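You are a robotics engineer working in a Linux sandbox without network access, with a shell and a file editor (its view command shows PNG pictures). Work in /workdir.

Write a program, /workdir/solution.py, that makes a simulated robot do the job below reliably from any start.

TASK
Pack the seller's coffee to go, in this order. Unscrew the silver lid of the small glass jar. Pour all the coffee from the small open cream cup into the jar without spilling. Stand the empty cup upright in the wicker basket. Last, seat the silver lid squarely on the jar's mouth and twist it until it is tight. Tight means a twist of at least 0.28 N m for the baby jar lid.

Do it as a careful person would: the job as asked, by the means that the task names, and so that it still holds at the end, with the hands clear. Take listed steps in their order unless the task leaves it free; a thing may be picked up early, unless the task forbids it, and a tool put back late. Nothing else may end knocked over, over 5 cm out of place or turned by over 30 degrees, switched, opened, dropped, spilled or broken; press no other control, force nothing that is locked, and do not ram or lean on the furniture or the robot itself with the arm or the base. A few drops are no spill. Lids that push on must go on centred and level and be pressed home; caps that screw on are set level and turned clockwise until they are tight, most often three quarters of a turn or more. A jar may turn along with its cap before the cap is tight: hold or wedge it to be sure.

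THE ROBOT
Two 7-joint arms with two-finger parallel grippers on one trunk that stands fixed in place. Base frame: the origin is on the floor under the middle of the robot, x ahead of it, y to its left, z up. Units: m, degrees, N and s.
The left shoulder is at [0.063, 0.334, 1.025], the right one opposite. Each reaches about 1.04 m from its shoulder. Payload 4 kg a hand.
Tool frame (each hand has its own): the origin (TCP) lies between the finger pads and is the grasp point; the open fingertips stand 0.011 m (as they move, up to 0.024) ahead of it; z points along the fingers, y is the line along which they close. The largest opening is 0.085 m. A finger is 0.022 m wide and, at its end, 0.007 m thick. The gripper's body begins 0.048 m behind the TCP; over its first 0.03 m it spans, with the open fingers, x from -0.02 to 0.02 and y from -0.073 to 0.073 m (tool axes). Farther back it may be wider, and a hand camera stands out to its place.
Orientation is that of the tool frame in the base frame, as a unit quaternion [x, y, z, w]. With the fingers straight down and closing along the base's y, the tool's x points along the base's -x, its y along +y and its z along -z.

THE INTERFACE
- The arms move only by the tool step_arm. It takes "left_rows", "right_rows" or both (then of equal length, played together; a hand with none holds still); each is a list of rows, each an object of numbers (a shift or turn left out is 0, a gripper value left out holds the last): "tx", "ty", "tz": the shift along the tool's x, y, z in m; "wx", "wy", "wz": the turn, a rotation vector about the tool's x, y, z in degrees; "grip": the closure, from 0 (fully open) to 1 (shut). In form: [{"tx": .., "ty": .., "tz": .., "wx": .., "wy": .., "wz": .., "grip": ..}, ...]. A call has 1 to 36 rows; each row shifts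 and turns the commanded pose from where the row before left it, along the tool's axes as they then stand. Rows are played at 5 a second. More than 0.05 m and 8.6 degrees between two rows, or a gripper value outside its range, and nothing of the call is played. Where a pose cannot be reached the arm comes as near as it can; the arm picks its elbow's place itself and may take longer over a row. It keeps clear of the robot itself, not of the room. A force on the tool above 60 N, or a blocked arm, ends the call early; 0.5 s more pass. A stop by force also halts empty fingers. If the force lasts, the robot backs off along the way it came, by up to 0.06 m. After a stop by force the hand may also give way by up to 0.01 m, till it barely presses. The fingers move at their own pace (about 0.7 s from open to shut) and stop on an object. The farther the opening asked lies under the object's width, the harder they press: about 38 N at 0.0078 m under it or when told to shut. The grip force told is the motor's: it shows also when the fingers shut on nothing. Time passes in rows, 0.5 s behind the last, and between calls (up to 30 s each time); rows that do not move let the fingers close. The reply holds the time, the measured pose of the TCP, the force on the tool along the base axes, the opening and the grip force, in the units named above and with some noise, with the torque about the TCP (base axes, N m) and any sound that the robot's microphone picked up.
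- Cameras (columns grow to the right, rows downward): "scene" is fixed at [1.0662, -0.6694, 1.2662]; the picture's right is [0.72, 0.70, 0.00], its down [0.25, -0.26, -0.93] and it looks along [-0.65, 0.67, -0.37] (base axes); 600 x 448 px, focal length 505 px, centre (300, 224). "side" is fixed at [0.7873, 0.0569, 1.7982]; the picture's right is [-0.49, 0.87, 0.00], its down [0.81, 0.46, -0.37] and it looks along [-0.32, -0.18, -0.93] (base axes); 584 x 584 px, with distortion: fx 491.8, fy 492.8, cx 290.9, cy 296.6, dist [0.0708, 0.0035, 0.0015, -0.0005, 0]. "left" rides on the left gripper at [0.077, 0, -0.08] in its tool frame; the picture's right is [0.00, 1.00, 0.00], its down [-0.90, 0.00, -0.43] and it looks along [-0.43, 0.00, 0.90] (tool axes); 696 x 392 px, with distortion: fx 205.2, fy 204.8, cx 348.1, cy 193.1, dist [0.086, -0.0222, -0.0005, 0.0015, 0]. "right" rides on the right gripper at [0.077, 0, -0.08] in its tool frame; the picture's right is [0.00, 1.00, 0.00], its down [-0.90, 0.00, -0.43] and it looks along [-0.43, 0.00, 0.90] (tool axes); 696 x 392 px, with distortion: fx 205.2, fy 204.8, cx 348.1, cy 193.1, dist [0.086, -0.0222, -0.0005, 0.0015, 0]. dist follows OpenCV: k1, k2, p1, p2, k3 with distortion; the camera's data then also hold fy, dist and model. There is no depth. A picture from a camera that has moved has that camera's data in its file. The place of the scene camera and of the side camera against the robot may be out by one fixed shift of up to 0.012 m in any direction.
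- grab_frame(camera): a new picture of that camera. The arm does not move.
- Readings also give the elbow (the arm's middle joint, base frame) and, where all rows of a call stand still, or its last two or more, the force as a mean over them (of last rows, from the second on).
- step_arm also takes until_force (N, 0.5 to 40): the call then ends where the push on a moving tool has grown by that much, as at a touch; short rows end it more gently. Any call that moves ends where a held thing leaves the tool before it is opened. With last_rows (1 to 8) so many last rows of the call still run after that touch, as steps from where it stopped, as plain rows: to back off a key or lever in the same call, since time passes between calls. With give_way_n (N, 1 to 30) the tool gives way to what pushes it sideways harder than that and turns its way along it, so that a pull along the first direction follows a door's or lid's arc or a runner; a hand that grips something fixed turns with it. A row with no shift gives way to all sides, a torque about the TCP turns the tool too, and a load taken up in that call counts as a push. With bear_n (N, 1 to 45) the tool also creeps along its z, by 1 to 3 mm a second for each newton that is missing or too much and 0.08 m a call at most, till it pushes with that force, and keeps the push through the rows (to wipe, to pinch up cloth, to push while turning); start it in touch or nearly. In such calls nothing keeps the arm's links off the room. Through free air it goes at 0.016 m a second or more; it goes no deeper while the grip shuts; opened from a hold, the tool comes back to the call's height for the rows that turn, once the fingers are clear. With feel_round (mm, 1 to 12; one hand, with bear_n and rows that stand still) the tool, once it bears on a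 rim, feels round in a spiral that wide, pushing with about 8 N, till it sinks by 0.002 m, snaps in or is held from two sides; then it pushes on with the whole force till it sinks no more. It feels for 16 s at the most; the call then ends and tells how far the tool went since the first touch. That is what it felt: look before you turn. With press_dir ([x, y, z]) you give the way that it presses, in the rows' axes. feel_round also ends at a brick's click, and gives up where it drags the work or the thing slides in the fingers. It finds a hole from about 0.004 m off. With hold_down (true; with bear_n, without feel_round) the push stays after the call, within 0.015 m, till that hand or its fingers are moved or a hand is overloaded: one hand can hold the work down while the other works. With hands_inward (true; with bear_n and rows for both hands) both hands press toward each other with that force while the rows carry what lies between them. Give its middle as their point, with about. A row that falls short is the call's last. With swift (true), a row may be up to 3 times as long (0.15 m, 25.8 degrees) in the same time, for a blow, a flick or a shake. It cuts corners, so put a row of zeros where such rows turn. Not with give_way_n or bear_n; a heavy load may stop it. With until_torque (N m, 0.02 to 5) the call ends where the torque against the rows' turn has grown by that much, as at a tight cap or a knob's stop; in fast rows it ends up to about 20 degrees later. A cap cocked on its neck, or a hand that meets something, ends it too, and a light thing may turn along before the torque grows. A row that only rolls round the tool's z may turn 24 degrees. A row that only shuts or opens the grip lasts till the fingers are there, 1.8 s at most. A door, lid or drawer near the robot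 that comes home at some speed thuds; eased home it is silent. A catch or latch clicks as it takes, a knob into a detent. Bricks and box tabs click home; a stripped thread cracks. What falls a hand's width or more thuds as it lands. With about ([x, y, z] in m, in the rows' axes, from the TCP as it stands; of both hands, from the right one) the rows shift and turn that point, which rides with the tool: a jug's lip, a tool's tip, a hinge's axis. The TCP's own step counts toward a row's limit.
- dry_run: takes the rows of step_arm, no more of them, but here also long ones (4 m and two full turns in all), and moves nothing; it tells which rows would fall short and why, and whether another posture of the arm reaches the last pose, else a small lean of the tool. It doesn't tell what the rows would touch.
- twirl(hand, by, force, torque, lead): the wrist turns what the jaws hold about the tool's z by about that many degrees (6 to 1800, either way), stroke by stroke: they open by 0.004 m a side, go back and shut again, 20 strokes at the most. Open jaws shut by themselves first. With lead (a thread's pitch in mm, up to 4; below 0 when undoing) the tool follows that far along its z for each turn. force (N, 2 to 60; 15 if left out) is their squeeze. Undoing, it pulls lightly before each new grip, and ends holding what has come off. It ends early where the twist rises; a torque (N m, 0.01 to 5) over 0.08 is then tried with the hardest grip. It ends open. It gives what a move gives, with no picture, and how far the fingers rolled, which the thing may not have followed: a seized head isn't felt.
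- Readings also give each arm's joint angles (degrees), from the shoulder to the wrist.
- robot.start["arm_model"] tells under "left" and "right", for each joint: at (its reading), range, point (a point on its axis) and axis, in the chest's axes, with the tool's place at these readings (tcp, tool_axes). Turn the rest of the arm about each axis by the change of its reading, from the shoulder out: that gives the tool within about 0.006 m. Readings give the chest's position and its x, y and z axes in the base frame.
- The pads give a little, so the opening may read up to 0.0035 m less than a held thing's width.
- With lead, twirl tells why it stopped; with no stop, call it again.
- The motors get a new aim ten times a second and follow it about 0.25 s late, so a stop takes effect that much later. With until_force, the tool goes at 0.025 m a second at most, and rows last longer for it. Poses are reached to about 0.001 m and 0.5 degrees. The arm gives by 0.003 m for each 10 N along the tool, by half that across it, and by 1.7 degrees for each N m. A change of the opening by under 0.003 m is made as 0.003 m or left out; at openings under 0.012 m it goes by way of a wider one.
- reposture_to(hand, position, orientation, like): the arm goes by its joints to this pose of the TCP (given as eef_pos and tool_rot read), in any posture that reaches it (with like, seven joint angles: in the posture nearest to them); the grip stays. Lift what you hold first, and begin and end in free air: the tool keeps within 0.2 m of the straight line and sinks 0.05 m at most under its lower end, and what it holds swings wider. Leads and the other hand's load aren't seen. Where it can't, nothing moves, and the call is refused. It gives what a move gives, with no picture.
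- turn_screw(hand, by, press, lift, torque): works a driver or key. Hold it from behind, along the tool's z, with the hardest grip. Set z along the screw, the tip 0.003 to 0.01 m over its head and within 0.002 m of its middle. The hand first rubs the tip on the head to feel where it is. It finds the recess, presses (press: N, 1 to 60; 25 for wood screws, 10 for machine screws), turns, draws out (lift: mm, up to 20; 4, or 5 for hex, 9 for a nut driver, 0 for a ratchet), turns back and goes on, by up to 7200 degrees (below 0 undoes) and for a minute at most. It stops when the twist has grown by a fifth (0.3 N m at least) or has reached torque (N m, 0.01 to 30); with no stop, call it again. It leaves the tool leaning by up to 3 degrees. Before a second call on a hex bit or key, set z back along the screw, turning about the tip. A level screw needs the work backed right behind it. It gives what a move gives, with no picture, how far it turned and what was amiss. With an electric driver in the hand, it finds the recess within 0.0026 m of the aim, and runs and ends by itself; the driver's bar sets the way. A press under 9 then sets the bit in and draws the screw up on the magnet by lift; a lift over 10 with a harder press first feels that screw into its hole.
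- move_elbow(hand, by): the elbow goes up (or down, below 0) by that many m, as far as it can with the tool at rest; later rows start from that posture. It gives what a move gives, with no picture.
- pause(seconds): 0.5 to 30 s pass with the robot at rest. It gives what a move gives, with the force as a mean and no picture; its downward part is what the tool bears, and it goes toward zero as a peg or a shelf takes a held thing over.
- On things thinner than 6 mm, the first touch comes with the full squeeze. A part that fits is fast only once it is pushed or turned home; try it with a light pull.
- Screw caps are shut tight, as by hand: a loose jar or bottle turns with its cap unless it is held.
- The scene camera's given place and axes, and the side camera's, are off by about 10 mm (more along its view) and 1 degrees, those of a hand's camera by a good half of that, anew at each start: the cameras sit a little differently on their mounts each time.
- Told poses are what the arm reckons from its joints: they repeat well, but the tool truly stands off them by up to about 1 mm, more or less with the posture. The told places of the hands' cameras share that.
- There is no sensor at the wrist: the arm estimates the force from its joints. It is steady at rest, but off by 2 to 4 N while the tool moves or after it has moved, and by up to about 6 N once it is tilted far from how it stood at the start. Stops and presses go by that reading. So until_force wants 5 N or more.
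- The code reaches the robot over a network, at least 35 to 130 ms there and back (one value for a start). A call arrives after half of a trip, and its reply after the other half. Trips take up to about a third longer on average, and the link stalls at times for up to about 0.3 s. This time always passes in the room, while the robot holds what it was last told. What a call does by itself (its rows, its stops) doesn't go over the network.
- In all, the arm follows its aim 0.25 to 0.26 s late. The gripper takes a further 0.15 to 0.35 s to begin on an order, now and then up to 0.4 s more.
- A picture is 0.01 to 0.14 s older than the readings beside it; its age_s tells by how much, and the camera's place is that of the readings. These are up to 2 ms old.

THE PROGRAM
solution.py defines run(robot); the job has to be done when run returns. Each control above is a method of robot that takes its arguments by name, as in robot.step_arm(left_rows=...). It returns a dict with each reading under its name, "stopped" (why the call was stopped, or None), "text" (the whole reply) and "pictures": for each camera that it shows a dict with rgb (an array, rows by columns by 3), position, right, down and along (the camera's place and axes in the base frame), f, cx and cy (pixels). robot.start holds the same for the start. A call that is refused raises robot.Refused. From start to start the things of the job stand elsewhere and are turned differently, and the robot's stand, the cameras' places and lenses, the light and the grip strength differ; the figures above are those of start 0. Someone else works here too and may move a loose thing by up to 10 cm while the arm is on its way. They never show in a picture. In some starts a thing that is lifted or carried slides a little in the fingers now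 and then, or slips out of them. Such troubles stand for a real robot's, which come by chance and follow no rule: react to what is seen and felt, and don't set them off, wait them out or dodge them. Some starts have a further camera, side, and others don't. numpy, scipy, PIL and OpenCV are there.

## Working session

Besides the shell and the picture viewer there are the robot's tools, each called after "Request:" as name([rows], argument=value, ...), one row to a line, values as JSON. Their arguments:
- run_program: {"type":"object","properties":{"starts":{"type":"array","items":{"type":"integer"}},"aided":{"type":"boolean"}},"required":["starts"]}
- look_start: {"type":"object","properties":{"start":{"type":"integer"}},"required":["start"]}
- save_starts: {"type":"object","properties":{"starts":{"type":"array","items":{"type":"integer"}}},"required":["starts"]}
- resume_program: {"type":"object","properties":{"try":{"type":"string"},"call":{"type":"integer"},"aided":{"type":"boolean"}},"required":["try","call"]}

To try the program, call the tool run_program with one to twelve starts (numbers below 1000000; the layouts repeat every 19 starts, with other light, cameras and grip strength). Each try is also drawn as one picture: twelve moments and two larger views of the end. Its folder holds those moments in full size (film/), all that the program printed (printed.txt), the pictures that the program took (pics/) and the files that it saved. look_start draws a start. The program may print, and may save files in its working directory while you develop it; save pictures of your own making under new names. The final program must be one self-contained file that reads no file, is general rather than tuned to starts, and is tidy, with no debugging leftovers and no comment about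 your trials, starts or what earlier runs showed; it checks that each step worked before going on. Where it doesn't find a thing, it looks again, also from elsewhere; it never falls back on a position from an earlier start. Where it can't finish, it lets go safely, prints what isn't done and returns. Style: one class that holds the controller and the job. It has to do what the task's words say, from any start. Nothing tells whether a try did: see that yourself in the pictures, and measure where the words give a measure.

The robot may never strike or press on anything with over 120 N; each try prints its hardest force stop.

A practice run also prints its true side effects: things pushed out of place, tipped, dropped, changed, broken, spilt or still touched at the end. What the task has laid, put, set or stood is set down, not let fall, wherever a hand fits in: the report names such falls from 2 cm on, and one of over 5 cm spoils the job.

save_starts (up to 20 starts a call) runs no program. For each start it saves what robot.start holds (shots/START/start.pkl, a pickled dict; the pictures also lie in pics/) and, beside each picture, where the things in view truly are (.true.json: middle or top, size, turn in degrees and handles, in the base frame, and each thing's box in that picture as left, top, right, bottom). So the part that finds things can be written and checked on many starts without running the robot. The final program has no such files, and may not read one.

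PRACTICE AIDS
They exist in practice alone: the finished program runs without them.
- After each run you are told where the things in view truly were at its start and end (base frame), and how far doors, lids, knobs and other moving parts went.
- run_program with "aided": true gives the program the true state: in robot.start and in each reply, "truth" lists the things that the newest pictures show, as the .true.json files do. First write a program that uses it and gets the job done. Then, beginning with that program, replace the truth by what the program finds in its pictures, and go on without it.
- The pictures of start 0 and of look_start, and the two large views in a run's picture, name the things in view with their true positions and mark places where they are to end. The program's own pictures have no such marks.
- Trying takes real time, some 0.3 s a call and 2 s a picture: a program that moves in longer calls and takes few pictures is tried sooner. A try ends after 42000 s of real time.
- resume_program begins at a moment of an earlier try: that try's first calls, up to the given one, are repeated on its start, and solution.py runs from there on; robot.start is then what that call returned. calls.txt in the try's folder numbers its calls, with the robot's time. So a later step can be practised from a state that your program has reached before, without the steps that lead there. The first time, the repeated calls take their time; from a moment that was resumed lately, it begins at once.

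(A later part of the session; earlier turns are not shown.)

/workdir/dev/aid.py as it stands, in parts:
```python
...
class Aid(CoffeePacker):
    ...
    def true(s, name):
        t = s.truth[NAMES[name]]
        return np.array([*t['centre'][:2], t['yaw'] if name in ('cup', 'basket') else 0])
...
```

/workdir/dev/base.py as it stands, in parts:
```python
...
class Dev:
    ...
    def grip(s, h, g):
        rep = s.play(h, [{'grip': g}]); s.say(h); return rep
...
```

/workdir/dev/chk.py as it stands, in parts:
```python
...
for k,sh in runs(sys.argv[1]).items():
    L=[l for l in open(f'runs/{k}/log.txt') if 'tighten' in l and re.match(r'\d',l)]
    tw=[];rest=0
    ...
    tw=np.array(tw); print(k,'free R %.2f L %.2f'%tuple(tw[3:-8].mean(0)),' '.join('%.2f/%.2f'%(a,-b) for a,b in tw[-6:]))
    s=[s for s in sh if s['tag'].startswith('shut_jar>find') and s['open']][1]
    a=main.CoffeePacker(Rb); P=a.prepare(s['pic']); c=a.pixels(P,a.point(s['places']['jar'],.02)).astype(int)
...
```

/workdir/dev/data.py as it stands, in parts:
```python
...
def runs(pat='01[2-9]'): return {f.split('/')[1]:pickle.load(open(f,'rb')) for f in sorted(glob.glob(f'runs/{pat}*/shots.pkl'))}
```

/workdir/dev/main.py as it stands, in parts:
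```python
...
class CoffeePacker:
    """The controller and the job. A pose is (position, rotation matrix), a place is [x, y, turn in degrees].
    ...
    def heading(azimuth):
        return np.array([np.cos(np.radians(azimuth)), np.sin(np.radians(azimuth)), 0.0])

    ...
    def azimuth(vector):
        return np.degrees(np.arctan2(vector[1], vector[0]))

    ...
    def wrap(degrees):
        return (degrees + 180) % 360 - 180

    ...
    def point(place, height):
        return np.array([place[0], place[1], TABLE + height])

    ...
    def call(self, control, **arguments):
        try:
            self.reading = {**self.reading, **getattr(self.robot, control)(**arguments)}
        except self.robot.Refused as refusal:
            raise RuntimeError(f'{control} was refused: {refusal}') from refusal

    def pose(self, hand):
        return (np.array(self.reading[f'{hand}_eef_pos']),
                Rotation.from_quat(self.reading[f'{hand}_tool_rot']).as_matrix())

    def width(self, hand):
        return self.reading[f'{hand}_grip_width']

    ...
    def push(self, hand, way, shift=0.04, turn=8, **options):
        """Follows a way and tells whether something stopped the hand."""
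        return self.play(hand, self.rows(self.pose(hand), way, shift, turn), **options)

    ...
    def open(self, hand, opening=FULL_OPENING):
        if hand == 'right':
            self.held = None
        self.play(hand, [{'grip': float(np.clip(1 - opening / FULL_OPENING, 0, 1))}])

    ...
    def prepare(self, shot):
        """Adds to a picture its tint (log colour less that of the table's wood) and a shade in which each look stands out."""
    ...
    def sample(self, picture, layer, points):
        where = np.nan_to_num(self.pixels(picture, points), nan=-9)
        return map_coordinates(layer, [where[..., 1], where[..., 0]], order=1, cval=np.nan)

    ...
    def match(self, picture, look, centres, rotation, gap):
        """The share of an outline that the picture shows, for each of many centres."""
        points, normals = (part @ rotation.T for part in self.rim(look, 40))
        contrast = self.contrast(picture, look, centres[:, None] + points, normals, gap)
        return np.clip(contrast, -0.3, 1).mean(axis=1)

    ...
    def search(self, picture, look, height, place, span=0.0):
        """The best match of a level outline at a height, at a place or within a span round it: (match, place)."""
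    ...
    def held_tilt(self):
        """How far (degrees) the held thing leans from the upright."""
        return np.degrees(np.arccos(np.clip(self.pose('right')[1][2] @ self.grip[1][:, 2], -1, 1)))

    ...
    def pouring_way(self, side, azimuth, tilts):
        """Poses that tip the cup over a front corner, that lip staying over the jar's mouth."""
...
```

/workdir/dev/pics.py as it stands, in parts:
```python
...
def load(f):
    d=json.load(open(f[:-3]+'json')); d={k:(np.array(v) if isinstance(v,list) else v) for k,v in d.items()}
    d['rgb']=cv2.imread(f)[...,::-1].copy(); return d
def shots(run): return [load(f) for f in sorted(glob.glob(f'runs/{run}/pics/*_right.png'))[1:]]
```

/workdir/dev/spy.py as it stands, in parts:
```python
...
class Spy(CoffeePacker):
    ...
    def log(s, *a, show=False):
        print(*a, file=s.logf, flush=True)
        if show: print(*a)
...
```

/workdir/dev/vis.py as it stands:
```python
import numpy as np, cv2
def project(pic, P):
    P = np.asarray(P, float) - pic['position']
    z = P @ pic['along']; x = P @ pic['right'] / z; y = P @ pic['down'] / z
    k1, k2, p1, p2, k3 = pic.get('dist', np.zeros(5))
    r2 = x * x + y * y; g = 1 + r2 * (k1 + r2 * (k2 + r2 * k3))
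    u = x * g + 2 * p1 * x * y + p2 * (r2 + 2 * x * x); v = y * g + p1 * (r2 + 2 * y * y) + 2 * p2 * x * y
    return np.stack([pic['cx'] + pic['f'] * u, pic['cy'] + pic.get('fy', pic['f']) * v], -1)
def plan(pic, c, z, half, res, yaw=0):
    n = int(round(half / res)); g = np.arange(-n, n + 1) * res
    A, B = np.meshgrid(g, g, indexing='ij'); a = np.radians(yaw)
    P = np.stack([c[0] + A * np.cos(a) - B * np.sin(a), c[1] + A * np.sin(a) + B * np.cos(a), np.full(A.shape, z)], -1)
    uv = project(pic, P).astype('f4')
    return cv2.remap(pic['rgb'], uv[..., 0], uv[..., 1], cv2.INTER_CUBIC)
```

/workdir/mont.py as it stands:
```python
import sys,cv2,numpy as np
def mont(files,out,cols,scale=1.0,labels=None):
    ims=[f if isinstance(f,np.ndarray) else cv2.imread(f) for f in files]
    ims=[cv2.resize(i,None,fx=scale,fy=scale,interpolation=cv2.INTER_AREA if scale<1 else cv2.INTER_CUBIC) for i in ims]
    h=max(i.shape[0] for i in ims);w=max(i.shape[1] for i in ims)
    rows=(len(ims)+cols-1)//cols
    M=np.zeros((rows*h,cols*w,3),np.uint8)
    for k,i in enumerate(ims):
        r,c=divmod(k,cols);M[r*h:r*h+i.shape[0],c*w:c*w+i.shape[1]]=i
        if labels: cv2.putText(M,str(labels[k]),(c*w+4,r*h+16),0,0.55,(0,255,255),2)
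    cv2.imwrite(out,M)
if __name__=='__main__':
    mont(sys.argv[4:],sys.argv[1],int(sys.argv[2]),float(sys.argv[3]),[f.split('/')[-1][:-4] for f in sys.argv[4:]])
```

View /tmp/a.png

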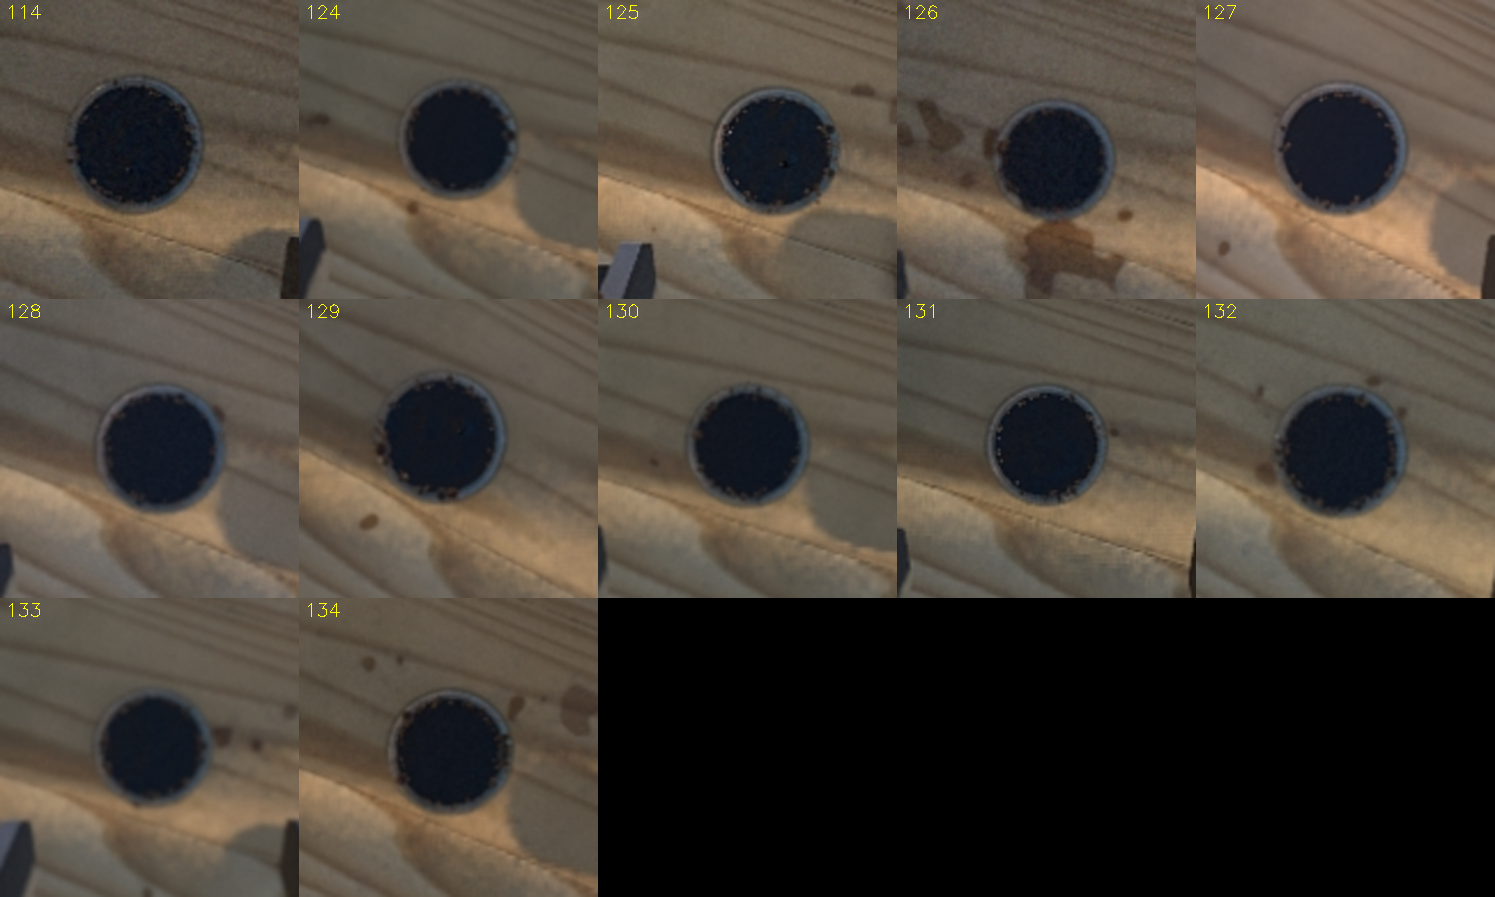

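View /workdir/runs/032_start126/film.png

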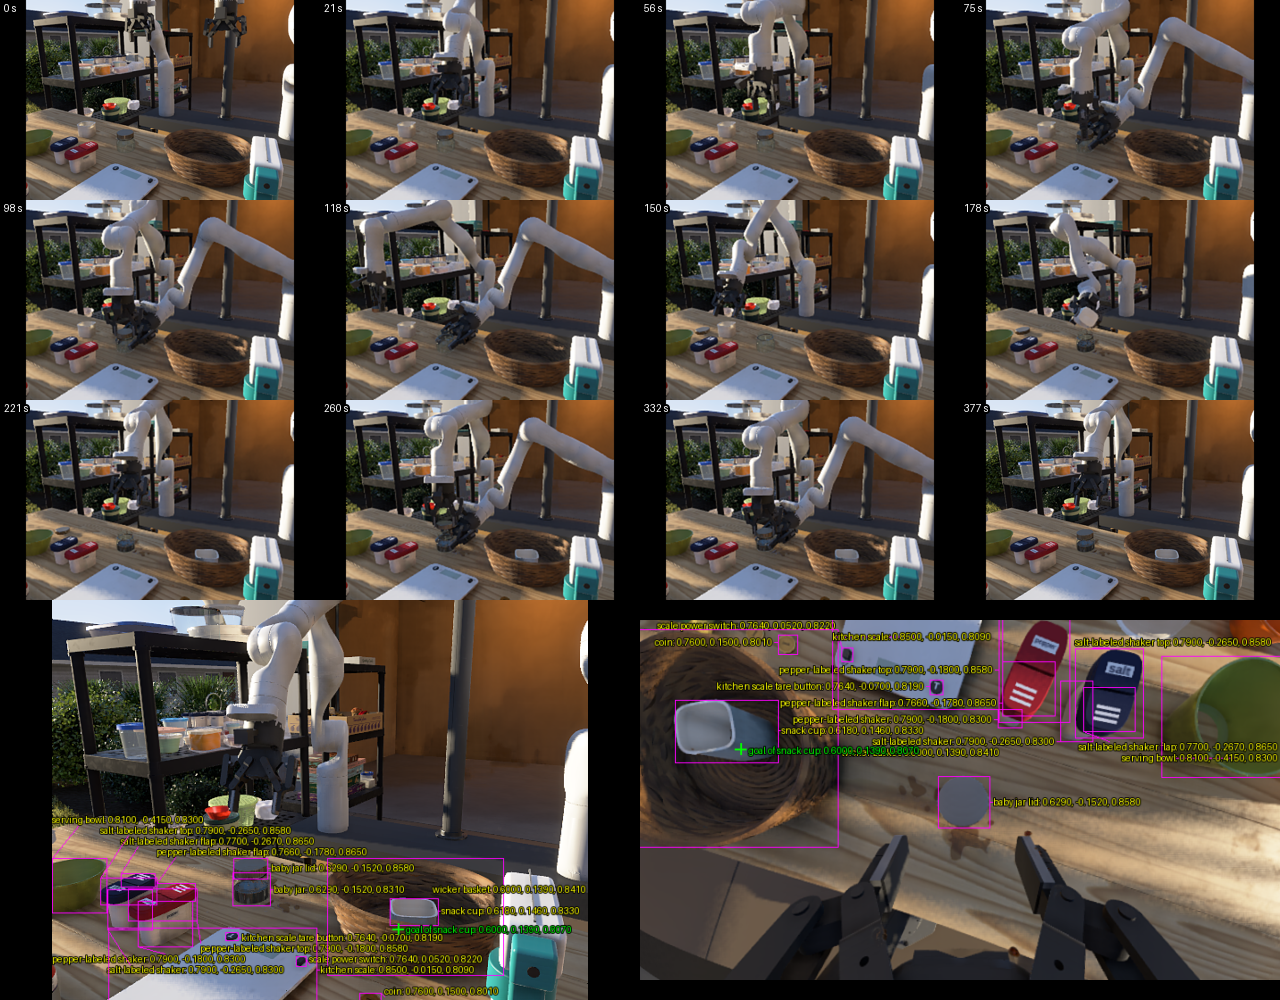

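```bash
cd /workdir; ls dev; ls runs | awk -F_ '{print $1}' | uniq -c | tr '\n' ' '; cat dev/e_peek.py; cat dev/build.py; cat dev/data.py; python3 - <<'E'
import json,glob
f=glob.glob('shots/*/pics/*scene*.true.json')+glob.glob('shots/*/*scene*.true.json')
print(f[:2])
d=json.load(open(f[0]))
for t in (d if isinstance(d,list) else d.get('things',d)):
    s=json.dumps(t)
    if 'cup' in s or 'jar' in s: print(s[:600])
E
```

```text
aid.py
base.py
build.py
chk.py
data.py
e1.py
e2.py
e3.py
e4.py
e5.py
e6.py
e7.py
e8.py
e9.py
e_elbow.py
e_peek.py
e_seat.py
e_seat2.py
exp.py
fault.py
fault2.py
feas.py
geo.py
lg.sh
main.py
main_v1_aided.py
main_v2.py
main_v3.py
main_v4.py
main_v5.py
main_v6.py
main_v7.py
mounts.json
pics.py
pl.py
plan_test.py
spy.py
st0.pkl
st1.pkl
t_cal.py
t_cal2.py
v12.py
vis.py
vision_part.py
vision_part_v2.py
vt1.py
vt10.py
vt11.py
vt11b.py
vt12.py
vt13.py
vt14.py
vt2.py
vt3.py
vt4.py
vt5.py
vt6.py
vt7.py
vt8.py
vt9.py
      1 002       1 003       1 004       1 005       1 006       1 007       1 008       1 009      10 010       4 011       1 012       6 013       6 014       2 016       4 017       8 018       1 019      12 020       6 021      12 022       1 023       1 024       6 025       4 026      12 027       2 028       1 029       1 030       1 031      12 032 
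def run(robot):
    r = robot.start
    print(r['text'])
    a = CoffeePacker(robot); a.call('grab_frame', camera='right'); a.call('grab_frame', camera='left')
    for t in a.reading.get('truth') or []:
        if 'jar' in t['name']: print({k: v for k, v in t.items() if k != 'box'})
import sys
s=open('/workdir/dev/main.py').read()
if len(sys.argv)>1 and __name__=='__main__': open('/workdir/solution.py','w').write(s+''.join(open('/workdir/dev/%s.py'%a).read() for a in sys.argv[1:] if a!='final'))
import pickle,glob,numpy as np,cv2,sys
sys.path.insert(0,'/workdir'); sys.path.insert(0,'/workdir/dev')
from mont import mont
from vis import project,plan
N={'jar': 'baby jar', 'lid': 'baby jar lid', 'cup': 'snack cup', 'basket': 'wicker basket'}
def runs(pat='01[2-9]'): return {f.split('/')[1]:pickle.load(open(f,'rb')) for f in sorted(glob.glob(f'runs/{pat}*/shots.pkl'))}
['shots/3/pics/000_scene.true.json', 'shots/8/pics/000_scene.true.json']
{"name": "baby jar", "centre": [0.63, -0.05, 0.831], "size": [0.066, 0.066, 0.062], "yaw": 180.0, "tilt": 0, "foot_top_z": [0.8, 0.862], "box": [169, 273, 207, 305]}
{"name": "snack cup", "centre": [0.59, -0.155, 0.826], "size": [0.062, 0.054, 0.052], "yaw": -26.0, "tilt": 0, "foot_top_z": [0.8, 0.852], "box": [171, 245, 205, 277]}
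```

```bash
cd /workdir; for r in runs/032_start* runs/025_start* runs/020_start* runs/018_start*; do echo -n "$r "; grep -E "^[0-9]+ [0-9.]+ (pour>glide|pour) " $r/log.txt | head -2 | sed -E 's/^[0-9]+ ([0-9.]+) [a-z>]+ r \[[^]]*\] q (\[[^]]*\]).*/\1 \2/' | tr '\n' ' '; echo; done
```

```text
runs/032_start114 171.8 [47, 31, 21, 111, 54, 21, -96] 179.6 [44, 54, 3, 118, 119, 77, -36] 
runs/032_start124 172.4 [48, 37, 24, 98, 28, 23, -70] 180.2 [56, 58, 21, 106, 116, 60, -34] 
runs/032_start125 170.2 [35, 28, 13, 117, 91, 11, -115] 178.2 [20, 55, -18, 128, 146, 91, -30] 
runs/032_start126 167.5 [-10, 31, -27, 116, -95, 4, 122] 175.3 [-23, 59, -32, 126, -144, 65, 64] 
runs/032_start127 173.4 [36, 34, -6, 104, 68, 34, -104] 181.2 [41, 56, -11, 111, 123, 83, -26] 
runs/032_start128 164.9 [12, 29, -5, 110, -53, 15, 76] 172.7 [18, 56, 16, 125, -146, 92, 30] 
runs/032_start129 191.0 [8, 40, -5, 92, -53, 44, 106] 199.5 [3, 58, 0, 93, -98, 76, 13] 
runs/032_start130 177.3 [0, 29, -14, 115, -71, 10, 94] 185.2 [13, 55, 17, 127, -145, 93, 31] 
runs/032_start131 172.1 [17, 28, -7, 113, 68, 19, -88] 179.9 [18, 58, -21, 126, 148, 97, -27] 
runs/032_start132 168.4 [11, 35, -9, 101, -49, 14, 72] 176.3 [20, 55, 14, 114, -147, 79, 26] 
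runs/032_start133 175.7 [36, 30, 7, 108, 52, 27, -92] 183.5 [41, 56, -2, 118, 120, 84, -35] 
runs/032_start134 174.3 [36, 36, -7, 99, 61, 48, -113] 182.2 [44, 58, -8, 100, 102, 84, -17] 
runs/025_start105 168.1 [34, 36, 5, 95, 40, 31, -77] 175.8 [44, 59, 3, 105, 121, 76, -28] 
runs/025_start76 166.0 [38, 30, 7, 110, 66, 27, -106] 173.7 [38, 53, -5, 118, 121, 81, -32] 
runs/025_start84 163.8 [-5, 33, -17, 109, -66, 24, 109] 171.5 [-2, 53, 0, 114, -118, 74, 30] 
runs/025_start85 166.5 [53, 42, 27, 90, 28, 38, -84] 174.2 [59, 62, 22, 91, 89, 62, -14] 
runs/025_start86 165.6 [49, 42, 20, 88, 32, 30, -76] 173.4 [82, 82, 71, 105, -61, -15, -163] 
runs/025_start97 170.8 [23, 27, -3, 116, 81, 18, -102] 178.6 [19, 57, -20, 128, 147, 95, -29] 
runs/020_start78 163.7 [29, 18, -4, 127, 82, 21, -109] 165.3 [26, 22, -2, 122, 82, 19, -106] 
runs/020_start79 157.0 [-3, 27, -8, 112, -59, 34, 107] 158.8 [3, 30, -7, 110, -61, 30, 104] 
runs/020_start80 170.2 [39, 23, -2, 119, 66, 36, -113] 172.3 [35, 26, -1, 116, 66, 32, -110] 
runs/020_start81 163.4 [-9, 21, -22, 124, -75, 12, 104] 165.2 [-2, 25, -18, 119, -71, 10, 98] 
runs/020_start82 158.1 [7, 26, -7, 113, -61, 18, 88] 159.8 [11, 30, -6, 108, -60, 16, 84] 
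runs/020_start83 160.4 [-12, 22, -22, 127, -100, 15, 132] 162.2 [-6, 26, -21, 122, -104, 13, 134] 
runs/020_start84 156.2 [-41, 39, -58, 114, 5, 18, 50] 157.8 [-32, 40, -53, 112, 5, 16, 47] 
runs/020_start85 156.8 [82, 47, 61, 99, -20, 30, -38] 158.4 [75, 48, 58, 95, -21, 29, -36] 
runs/020_start86 156.8 [85, 50, 68, 100, -31, 31, -29] 158.5 [78, 52, 65, 96, -32, 30, -27] 
runs/020_start87 165.1 [40, 18, 9, 128, 86, 18, -115] 166.9 [36, 22, 10, 124, 87, 14, -112] 
runs/020_start88 165.5 [-15, 20, -23, 126, -73, 13, 103] 167.2 [-9, 24, -20, 122, -70, 10, 98] 
runs/020_start91 183.8 [0, 35, -2, 95, -49, 51, 109] 185.9 [4, 37, -3, 94, -49, 48, 106] 
runs/018_start70 167.4 [44, 27, -8, 112, 67, 40, -113] 169.1 [40, 30, -7, 109, 68, 37, -110] 
runs/018_start71 163.5 [-18, 24, -32, 125, -78, 8, 109] 165.2 [-12, 27, -31, 120, -77, 5, 106] 
runs/018_start72 206.5 [44, 24, 1, 118, 75, 19, -101] 208.2 [39, 28, -1, 112, 70, 18, -92] 
runs/018_start73 164.0 [-29, 24, -41, 126, -55, 5, 87] 165.7 [-18, 26, -33, 122, -54, 5, 83] 
runs/018_start74 166.9 [28, 18, -4, 127, 84, 21, -111] 168.6 [25, 22, -3, 122, 83, 18, -106] 
runs/018_start75 172.4 [11, 26, -3, 108, -40, 23, 66] 174.4 [16, 30, -1, 103, -39, 22, 61] 
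runs/018_start76 157.5 [87, 35, 64, 120, -6, 17, -47] 159.1 [77, 36, 58, 117, -7, 15, -44] 
runs/018_start77 175.0 [44, 32, -10, 103, 57, 54, -118] 176.7 [40, 34, -8, 101, 58, 51, -115] 
```

```bash
cd /workdir; cat > dev/stain.py <<'E'
from data import *
import main, re
from scipy.spatial.transform import Rotation
from scipy.ndimage import map_coordinates
class Rb: start={}
ims=[]
for pat in sys.argv[1:]:
  for k,sh in runs(pat).items():
    try:
        s=[s for s in sh if s['tag'].startswith('shut_jar>find') and s['open']][1]
        g=[s for s in sh if s['tag'].startswith('pour>check_grip')][-1]
    except IndexError: continue
    L=[l for l in open(f'runs/{k}/log.txt') if re.match(r'\d+ \S+ pour r ',l)]
    end=np.array(eval(re.search(r'r (\[.*?\])',L[1]).group(1)))
    a=main.CoffeePacker(Rb); a.reading=g['state']; a.grip=g['grip']; a.places=g['places']; a.mount=g['mount']; a.wood=g['wood']
    az=a.azimuth(a.pose('right')[1][:,2])
    side=min((-1,1),key=lambda sd:np.linalg.norm(a.pouring_way(sd,az,[111])[0][0]-end))
    def spoutdir(t):
        p,R=a.pouring_way(side,az,[t])[0]; up=(R@a.grip[1])[:,2]; return a.azimuth(up)
    sp=spoutdir(60)
    P=a.prepare(s['pic']); jar=s['places']['jar']
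    u,v=np.meshgrid(np.linspace(-.09,.09,225),np.linspace(.09,-.09,225))
    pts=a.point(jar,0)+v[...,None]*a.heading(sp)+(-side*u)[...,None]*a.heading(sp+90)
    im=np.stack([np.nan_to_num(a.sample(P,P['rgb'][...,c].astype(float),pts)) for c in range(3)],-1)
    im=np.clip(im*130/np.median(im[...,0]),0,255).astype(np.uint8).copy()
    cv2.circle(im,(112,112),41,(0,255,0),1)
    ims.append(cv2.putText(im,k.split('start')[1]+' s%d'%side,(5,18),0,.5,(255,255,0),1))
    if len(ims)==1: print('spout az-hand az at tilts',[round(a.wrap(spoutdir(t)-az)*side) for t in (10,30,45,60,75,90,110)])
while len(ims)%8: ims.append(ims[0]*0)
cv2.imwrite('/tmp/a.png',np.vstack([np.hstack(ims[i:i+8]) for i in range(0,len(ims),8)])[...,::-1])
E
python3 dev/stain.py 032 025 020 018
```

```text
spout az-hand az at tilts [56, 92, 119, 136, 146, 151, 154]
```

View /tmp/a.png

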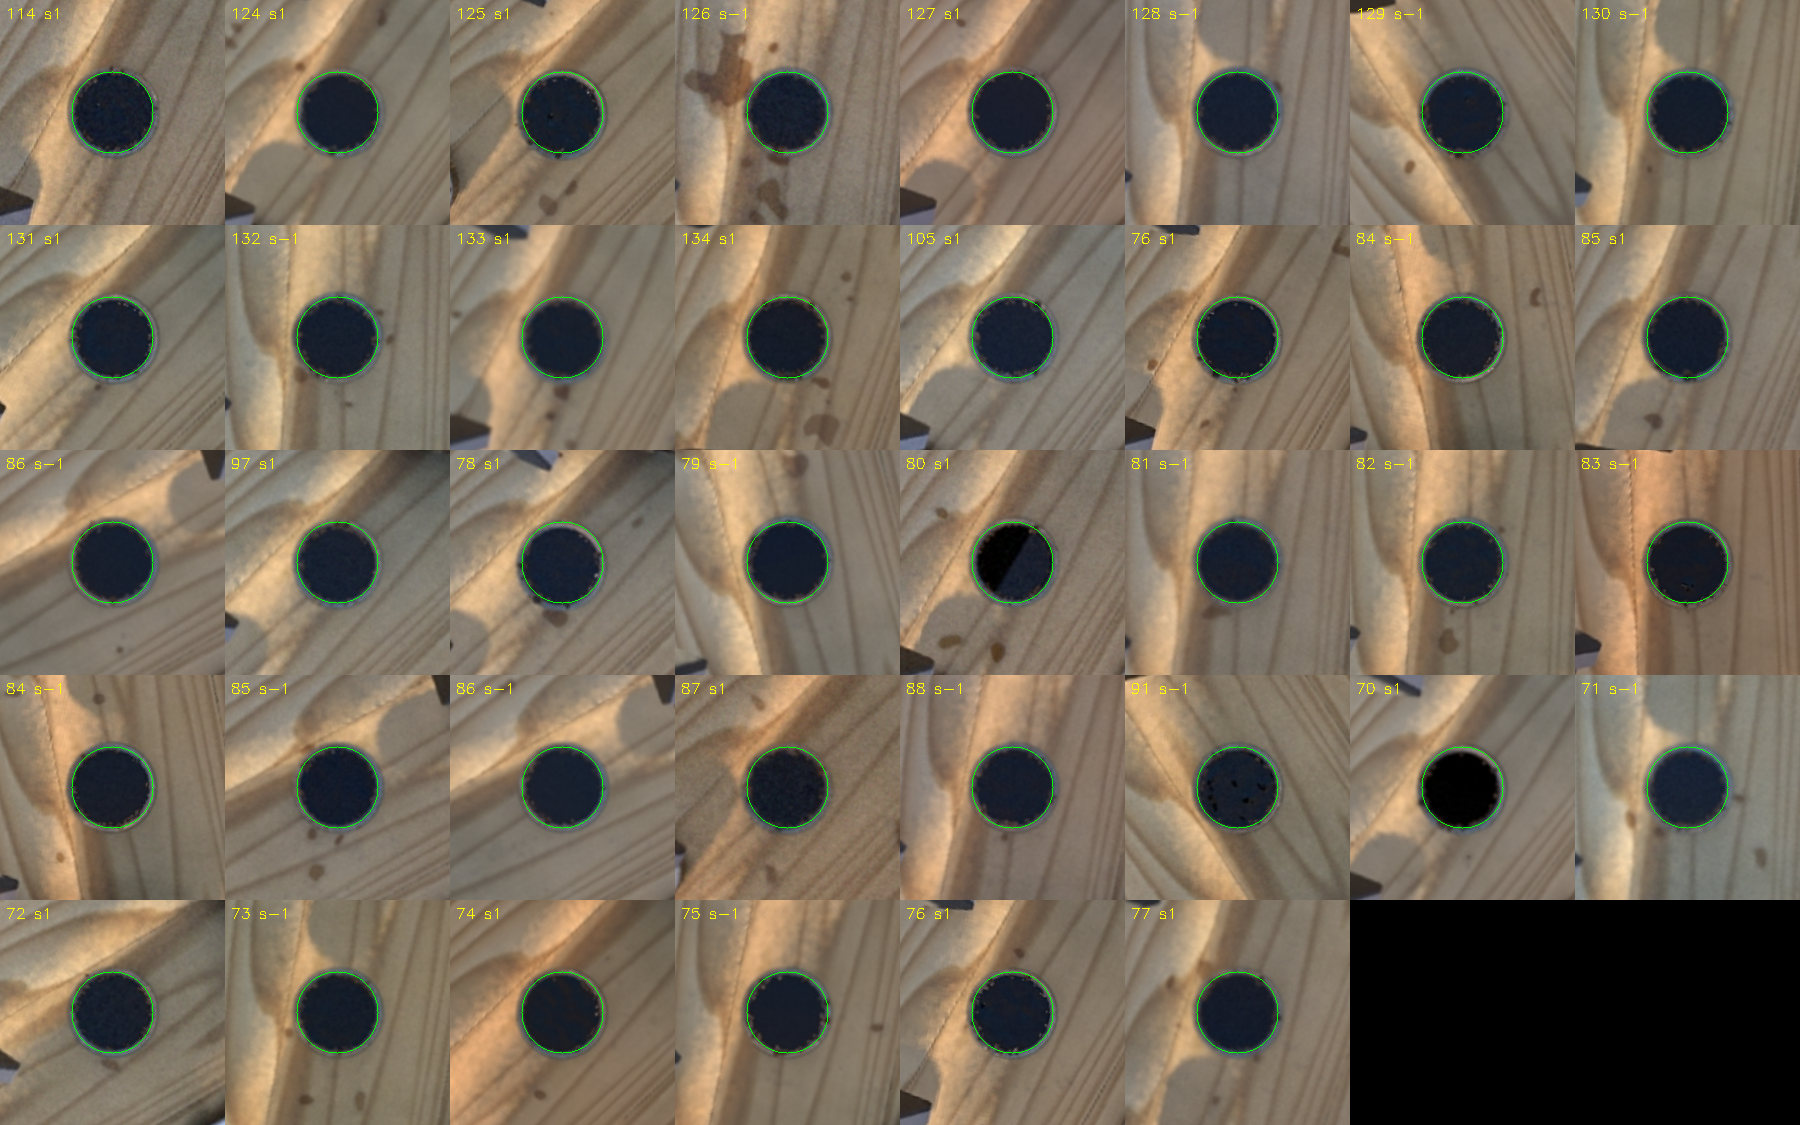

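```bash
cd /workdir; python3 - <<'E'
import sys; sys.path.insert(0,'dev')
from data import *
R=runs('032_start12[56]')
ims=[]
for k,sh in R.items():
    for s in sh:
        if s['tag'].startswith('pour>check_grip') or s['tag'].startswith('pour>follow'):
            im=s['pic']['rgb'][60:330,200:500]; im=cv2.resize(im,None,fx=1.6,fy=1.6,interpolation=cv2.INTER_CUBIC)
            ims.append(cv2.putText(np.clip(im*1.3,0,255).astype(np.uint8),k[-3:]+' '+str(s['n']),(5,18),0,.6,(255,255,0),1))
print(len(ims))
f=cv2.imread('runs/032_start126/film/07_178s.png')[...,::-1]; print(f.shape)
h,w=ims[0].shape[:2]
z=cv2.resize(np.ascontiguousarray(f[200:380,130:330]),(w,h),interpolation=cv2.INTER_CUBIC)
ims=ims[:3]+[z*0]+ims[3:]+[z]
cv2.imwrite('/tmp/a.png',np.vstack([np.hstack(ims[i:i+4]) for i in range(0,8,4)])[...,::-1])
E
```

```text
6
(400, 640, 3)
```

View /tmp/a.png

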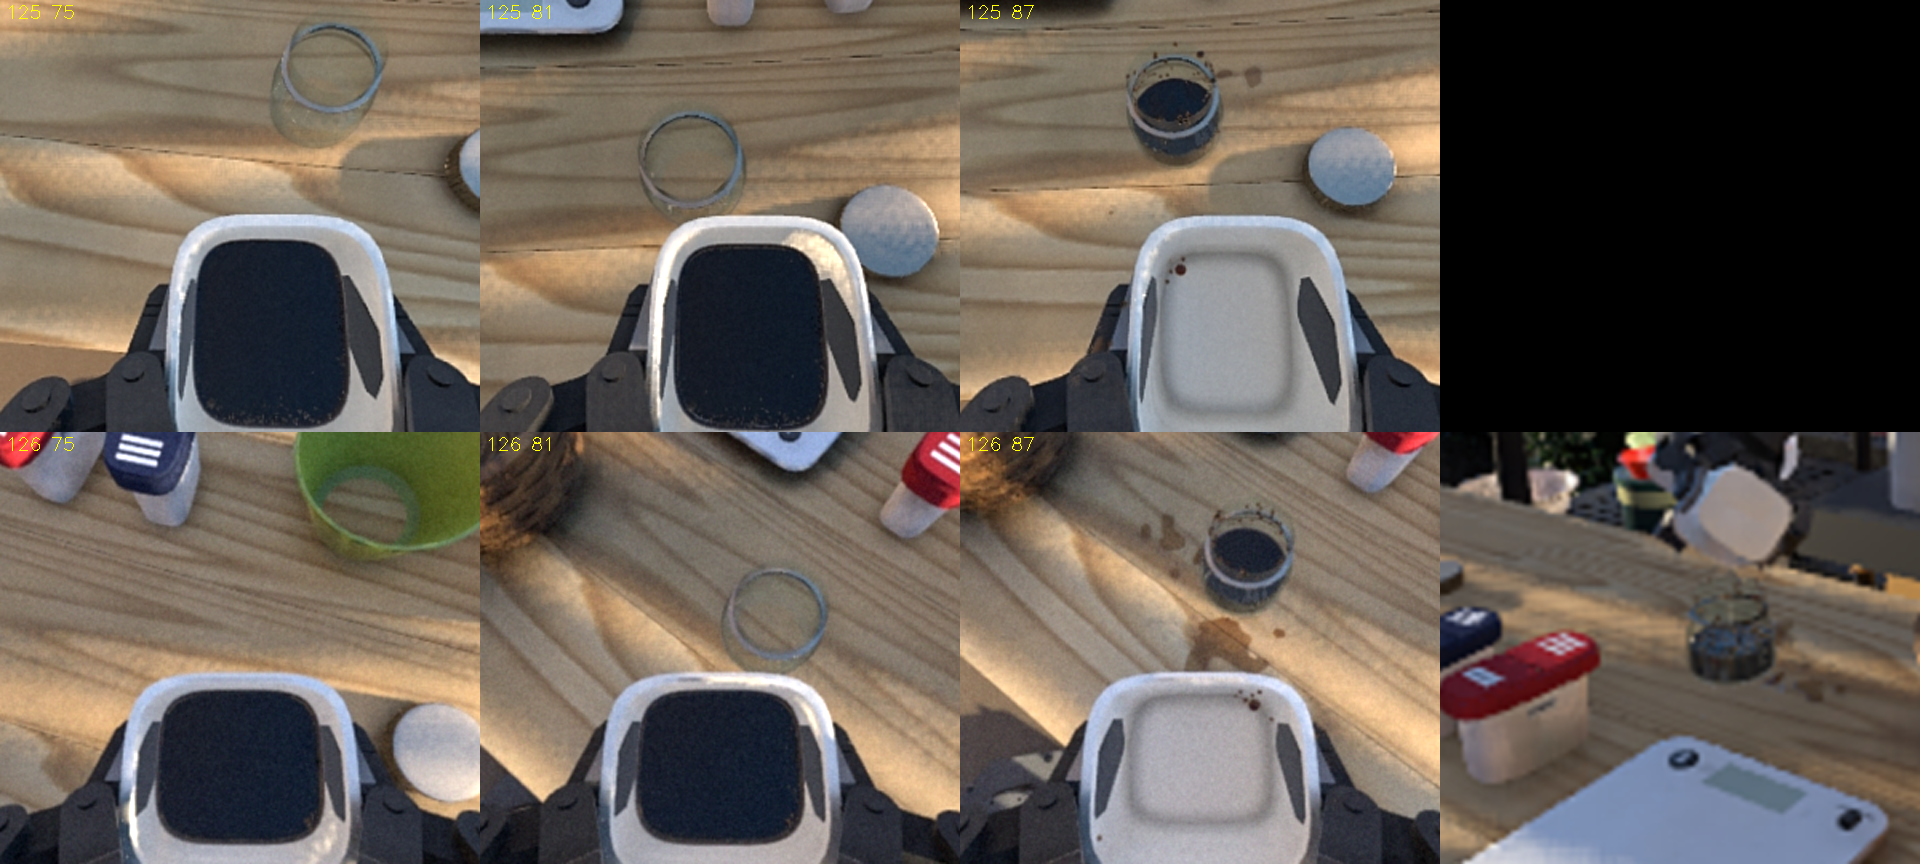

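```bash
cd /workdir; cat dev/e_seat2.py; cat dev/pl.py; sed -n 78,90p runs/032_start126/calls.txt | cut -c1-150; grep -n -i "pour\|tilt" dev/e[5-9].py | head -30
```

```text
def run(robot):
    sh = pickle.load(open('/workdir/runs/028_start119/shots.pkl', 'rb')); s = [x for x in sh if 'seat_lid' in x['tag']][-1]
    a = Spy(robot); first = next(x for x in sh if not x['tag'].startswith('survey'))
    a.mount, a.wood, a.places = s['mount'], s['wood'], dict(first['places'])
    a.map_table([a.prepare(x['pic']) for x in sh if x['tag'] == 'survey>snap'])
    a.places = dict(s['places']); del a.places['lid']; a.cup_full, a.cup_tipped, a.lid_loosened = False, True, True
    az = a.azimuth(a.pose('right')[1][:, 0]) - STROKE / 2; az = round(az, -1); a.holder = a.holder_way(a.places['jar'], az)
    todo = [lambda: a.tighten(az)]
    print(a.attempt(lambda: (todo.pop() if todo else a.shut_jar)()), a.slid)
from data import *
import main, time
class Rb: start={}
def state(run, n=None):
    sh=pickle.load(open(f'runs/{run}/shots.pkl','rb'))
    a=main.CoffeePacker(Rb)
    i=next(i for i,s in enumerate(sh) if not s['tag'].startswith('survey'))
    s=sh[i]; a.wood=s['wood']; a.mount=s['mount']; a.places=dict(s['places']); a.reading=s['state']
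    views=[x for x in sh[:i] if x['tag']=='survey>snap']
    a.map_table([a.prepare(x['pic']) for x in views[-6:]])
    return a,sh
78 163.4 s grab_frame
79 165.2 s step_arm
80 165.4 s grab_frame
81 165.5 s grab_frame
82 167.5 s step_arm
83 175.3 s step_arm
84 178.4 s pause
85 185.3 s step_arm
86 188.1 s step_arm
87 188.3 s grab_frame
88 188.4 s grab_frame
89 189.5 s step_arm
90 192.8 s step_arm
dev/e6.py:6:        print(tag, 'tcp', p, 'Fz', d.s['right_contact_force'][2], 'Tz', d.s['right_ft_torque'][2], 'LTz', d.s['left_ft_torque'][2], 'jar', a['centre'], a['yaw'], 'lid', b['centre'], b['yaw'], b['tilt'])
dev/e7.py:6:        print(tag, 'tcp', p, 'yaw %.1f' % np.degrees(np.arctan2(R[1, 0], R[0, 0])), 'Fz', d.s['right_contact_force'][2], 'Tz', d.s['right_ft_torque'][2], 'LTz', d.s['left_ft_torque'][2], 'jar', a['centre'], a['yaw'], 'lid', b['centre'], b['yaw'], b['tilt'])
```

```bash
cd /workdir; cat > dev/e_pour.py <<'E'

import json
def restore(robot, name):
    sh = pickle.load(open(f'/workdir/runs/{name}/shots.pkl', 'rb'))
    g = [s for s in sh if s['tag'].startswith('pour>check_grip')][-1]
    a = Spy(robot); a.mount, a.wood, a.places, a.grip, a.first_grip = g['mount'], g['wood'], dict(g['places']), g['grip'], g['grip']
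    a.held, a.held_width, a.jar_open = 'cup', a.width('right'), True
    return a
def run(robot):
    a = restore(robot, '032_start126')
    az = a.azimuth(a.pose('right')[1][:, 2]); side = -1
    T = np.r_[1, 3, 6, np.arange(9, 112, 3.2)]
    for lo, hi in ((0, 45), (45, 60), (60, 75), (75, 90), (90, 112)):
        a.push('right', a.pouring_way(side, az, T[(T > lo) & (T <= hi)]), turn=8.5)
        a.call('grab_frame', camera='right'); print(hi, a.reading['right_joint angles'], a.held_tilt())
        a.robot.grab_frame(camera='scene')
E
python3 dev/build.py spy e_pour
```

```text
(no output)
```

Request:
resume_program(try="032_start126", call=82)

```text
start 126: the program ran to its end; ended at 179 s after 15 calls; force stops 0; side effects: red cup is still touched; something was spilt; picture: runs/033_start126/film.png
truly, at the start (base frame, m): baby jar middle [0.63, -0.15, 0.831], turned 180.0 degrees; snack cup middle [0.618, -0.372, 0.826], turned -74.0 degrees; wicker basket top [0.6, 0.139, 0.807], turned 92.0 degrees; wicker basket middle [0.6, 0.139, 0.841], turned 92.0 degrees; baby jar lid middle [0.63, -0.15, 0.858], turned 180.0 degrees
truly, at the end (base frame, m): baby jar middle [0.63, -0.151, 0.831], turned -180.0 degrees; snack cup middle [0.64, -0.135, 0.927], turned 134.0 degrees; wicker basket top [0.6, 0.139, 0.807], turned 92.0 degrees; pepper-labeled shaker flap middle [0.766, -0.178, 0.865], turned to -0.0 degrees (shut 0.0, open 120.0); kitchen scale tare button middle [0.764, -0.07, 0.819], slid to -0.0 (shut 0.0, open 0.002); pepper-labeled shaker top middle [0.79, -0.18, 0.858], turned 175.0 degrees; pepper-labeled shaker middle [0.79, -0.18, 0.83], turned 175.0 degrees; salt-labeled shaker flap middle [0.77, -0.267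, 0.865], turned to -0.0 degrees (shut 0.0, open 120.0); salt-labeled shaker top middle [0.79, -0.265, 0.858], turned -176.0 degrees; salt-labeled shaker middle [0.79, -0.265, 0.83], turned -176.0 degrees; scale power switch middle [0.764, 0.052, 0.822], slid to 0.0 (shut 0.0, open 0.008); kitchen scale middle [0.85, -0.015, 0.809], turned -90.0 degrees; wicker basket middle [0.6, 0.139, 0.841], turned 92.0 degrees; coin middle [0.76, 0.15, 0.801], turned 180.0 degrees; serving bowl middle [0.81, -0.415, 0.83], turned 180.0 degrees; dial middle [0.99, -0.17, 0.848], turned to 0.0 degrees (shut 0.0, open 355.0)
truly, parts that move: salt-labeled shaker flap turns from 0 (shut) to 120 (open) degrees: -0 at the start, -0 to -0 on the way, -0 at the end; pepper-labeled shaker flap turns from 0 (shut) to 120 (open) degrees: -0 at the start, -0 to -0 on the way, -0 at the end; kitchen scale tare button slides from 0 (shut) to 2 (open) mm: -0 at the start, -0 to -0 on the way, -0 at the end; scale power switch slides from 0 (shut) to 8 (open) mm: 0 at the start, 0 to 0 on the way, 0 at the end; dial turns from 0 (shut) to 355 (open) degrees: 0 at the start, 0 to 0 on the way, 0 at the end
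45 [40.1, 35.1, 35.6, 100.4, -61.2, 35.4, -11.9] 44.08672989091845
60 [34.2, 34.5, 30.0, 104.7, -78.8, 31.5, -11.5] 57.33101971217519
75 [28.6, 35.2, 26.1, 114.0, -114.1, 36.4, 11.9] 72.43895450260312
90 [23.8, 40.4, 25.7, 122.4, -134.0, 58.0, 23.0] 89.3136272304094
112 [14.4, 54.2, 18.4, 127.7, -145.4, 91.6, 29.8] 111.40854081576889
```

```bash
cd /workdir; ls runs/033_start126/pics; python3 - <<'E'
import cv2,glob,numpy as np
f=sorted(glob.glob('runs/033_start126/pics/*right.png'))[-5:]; g=sorted(glob.glob('runs/033_start126/pics/*scene.png'))[-5:]
a=[cv2.resize(cv2.imread(x)[40:392,150:550],(380,334)) for x in f]
print(cv2.imread(g[0]).shape)
b=[cv2.resize(cv2.imread(x)[190:330,130:290],(380,334),interpolation=cv2.INTER_CUBIC) for x in g]
cv2.imwrite('/tmp/a.png',np.vstack([np.hstack(a),np.hstack(b)]))
E
```

```text
108_right.json
108_right.png
109_scene.json
109_scene.png
111_right.json
111_right.png
112_scene.json
112_scene.png
114_right.json
114_right.png
115_scene.json
115_scene.png
117_right.json
117_right.png
118_scene.json
118_scene.png
120_right.json
120_right.png
121_scene.json
121_scene.png
(448, 600, 3)
```

View /tmp/a.png

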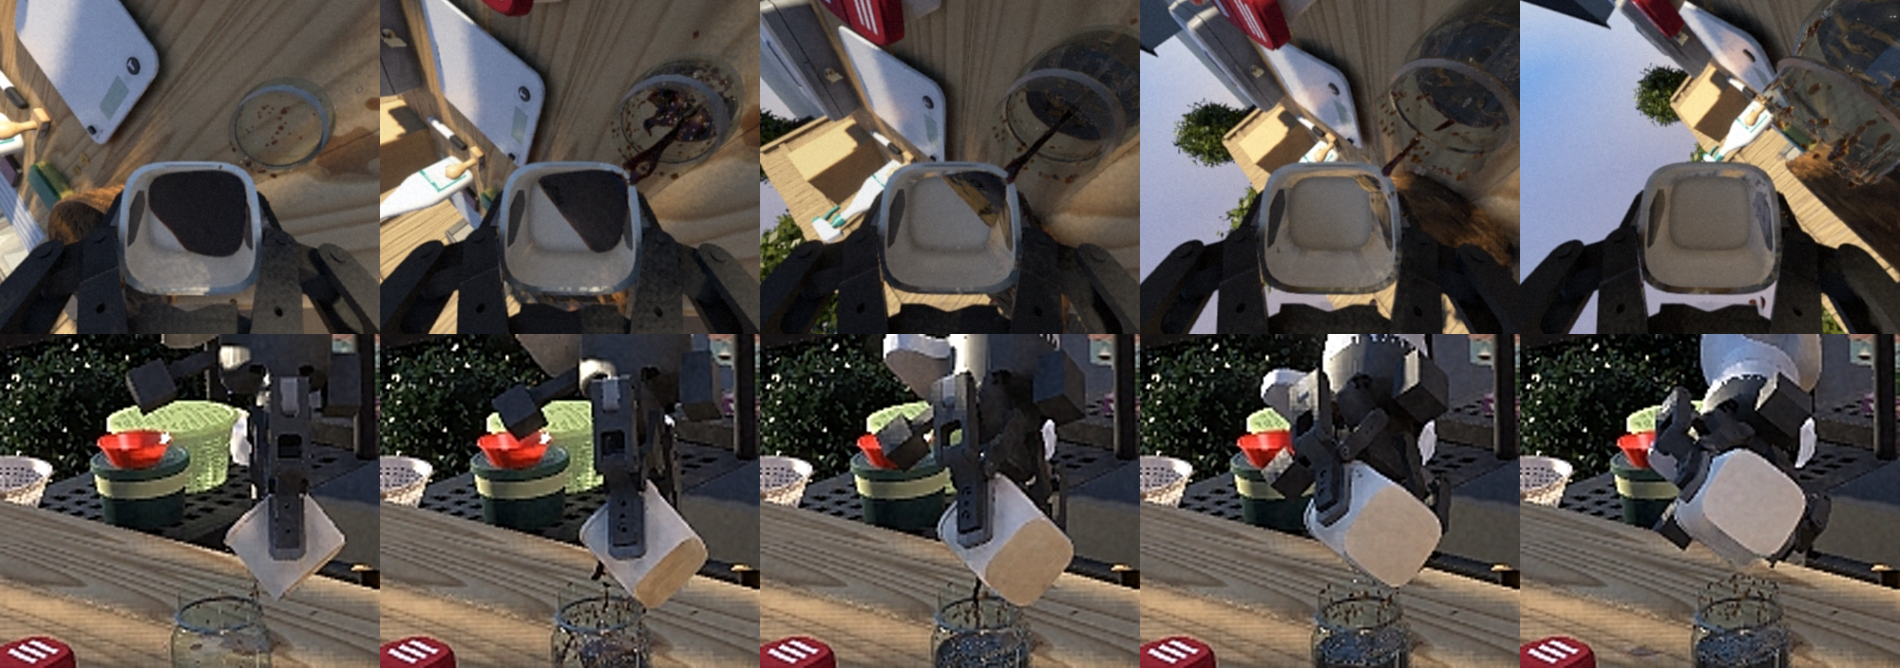

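```bash
cd /workdir; sed -i 's/for lo, hi in (.*/for lo, hi in ((0, 13), (13, 23), (23, 32), (32, 39), (39, 45)):/' dev/e_pour.py; sed -i "s/print(hi, a.reading\['right_joint angles'\], a.held_tilt())/print(hi, a.reading['t'], a.reading['right_joint angles'], a.held_tilt())/" dev/e_pour.py; python3 dev/build.py spy e_pour; cat > dev/strip.py <<'E'
import cv2,glob,numpy as np,sys
r=sys.argv[1]; n=int(sys.argv[2]) if len(sys.argv)>2 else 5
f=sorted(glob.glob(f'runs/{r}/pics/*right.png'))[-n:]; g=sorted(glob.glob(f'runs/{r}/pics/*scene.png'))[-n:]
a=[cv2.resize(cv2.imread(x)[40:392,220:620],(380,334)) for x in f]
b=[cv2.resize(cv2.imread(x)[190:350,130:312],(380,334),interpolation=cv2.INTER_CUBIC) for x in g]
cv2.imwrite('/tmp/a.png',np.vstack([np.hstack(a),np.hstack(b)]))
E
```

```text
(no output)
```

Request:
resume_program(try="032_start126", call=82)

```text
start 126: the program ran to its end; ended at 175 s after 15 calls; force stops 0; side effects: red cup is still touched; picture: runs/034_start126/film.png
truly, at the start (base frame, m): baby jar middle [0.63, -0.15, 0.831], turned 180.0 degrees; snack cup middle [0.618, -0.372, 0.826], turned -74.0 degrees; wicker basket top [0.6, 0.139, 0.807], turned 92.0 degrees; wicker basket middle [0.6, 0.139, 0.841], turned 92.0 degrees; baby jar lid middle [0.63, -0.15, 0.858], turned 180.0 degrees
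truly, at the end (base frame, m): baby jar middle [0.63, -0.151, 0.831], turned -180.0 degrees; snack cup middle [0.622, -0.1, 0.905], turned -133.0 degrees; wicker basket top [0.6, 0.139, 0.807], turned 92.0 degrees; pepper-labeled shaker flap middle [0.766, -0.178, 0.865], turned to -0.0 degrees (shut 0.0, open 120.0); kitchen scale tare button middle [0.764, -0.07, 0.819], slid to -0.0 (shut 0.0, open 0.002); pepper-labeled shaker top middle [0.79, -0.18, 0.858], turned 175.0 degrees; pepper-labeled shaker middle [0.79, -0.18, 0.83], turned 175.0 degrees; salt-labeled shaker flap middle [0.77, -0.267, 0.865], turned to -0.0 degrees (shut 0.0, open 120.0); scale power switch middle [0.764, 0.052, 0.822], slid to 0.0 (shut 0.0, open 0.008); salt-labeled shaker top middle [0.79, -0.265, 0.858], turned -176.0 degrees; salt-labeled shaker middle [0.79, -0.265, 0.83], turned -176.0 degrees; wicker basket middle [0.6, 0.139, 0.841], turned 92.0 degrees; kitchen scale middle [0.85, -0.015, 0.809], turned -90.0 degrees; coin middle [0.76, 0.15, 0.801], turned 180.0 degrees; coin middle [0.76, 0.195, 0.801], turned -110.0 degrees; serving bowl middle [0.81, -0.415, 0.83], turned 180.0 degrees
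truly, parts that move: pepper-labeled shaker flap turns from 0 (shut) to 120 (open) degrees: -0 at the start, -0 to -0 on the way, -0 at the end; kitchen scale tare button slides from 0 (shut) to 2 (open) mm: -0 at the start, -0 to -0 on the way, -0 at the end; salt-labeled shaker flap turns from 0 (shut) to 120 (open) degrees: -0 at the start, -0 to -0 on the way, -0 at the end; scale power switch slides from 0 (shut) to 8 (open) mm: 0 at the start, 0 to 0 on the way, 0 at the end
13 169.4 [25.3, 27.6, 15.9, 109.1, -54.5, 24.7, 54.6] 12.454423686208193
23 170.8 [34.9, 30.1, 26.8, 103.6, -48.9, 31.9, 26.9] 21.700553165798258
32 172.2 [38.8, 32.7, 32.5, 100.1, -50.5, 36.2, 5.4] 31.457715666227756
39 173.3 [40.7, 34.6, 35.7, 99.1, -55.1, 37.0, -5.3] 37.63401853581978
45 174.4 [40.1, 35.3, 35.9, 99.5, -60.0, 36.4, -13.4] 44.14136514976026
```

```bash
cd /workdir; python3 dev/strip.py $(ls runs | tail -1)
```

```text
(no output)
```

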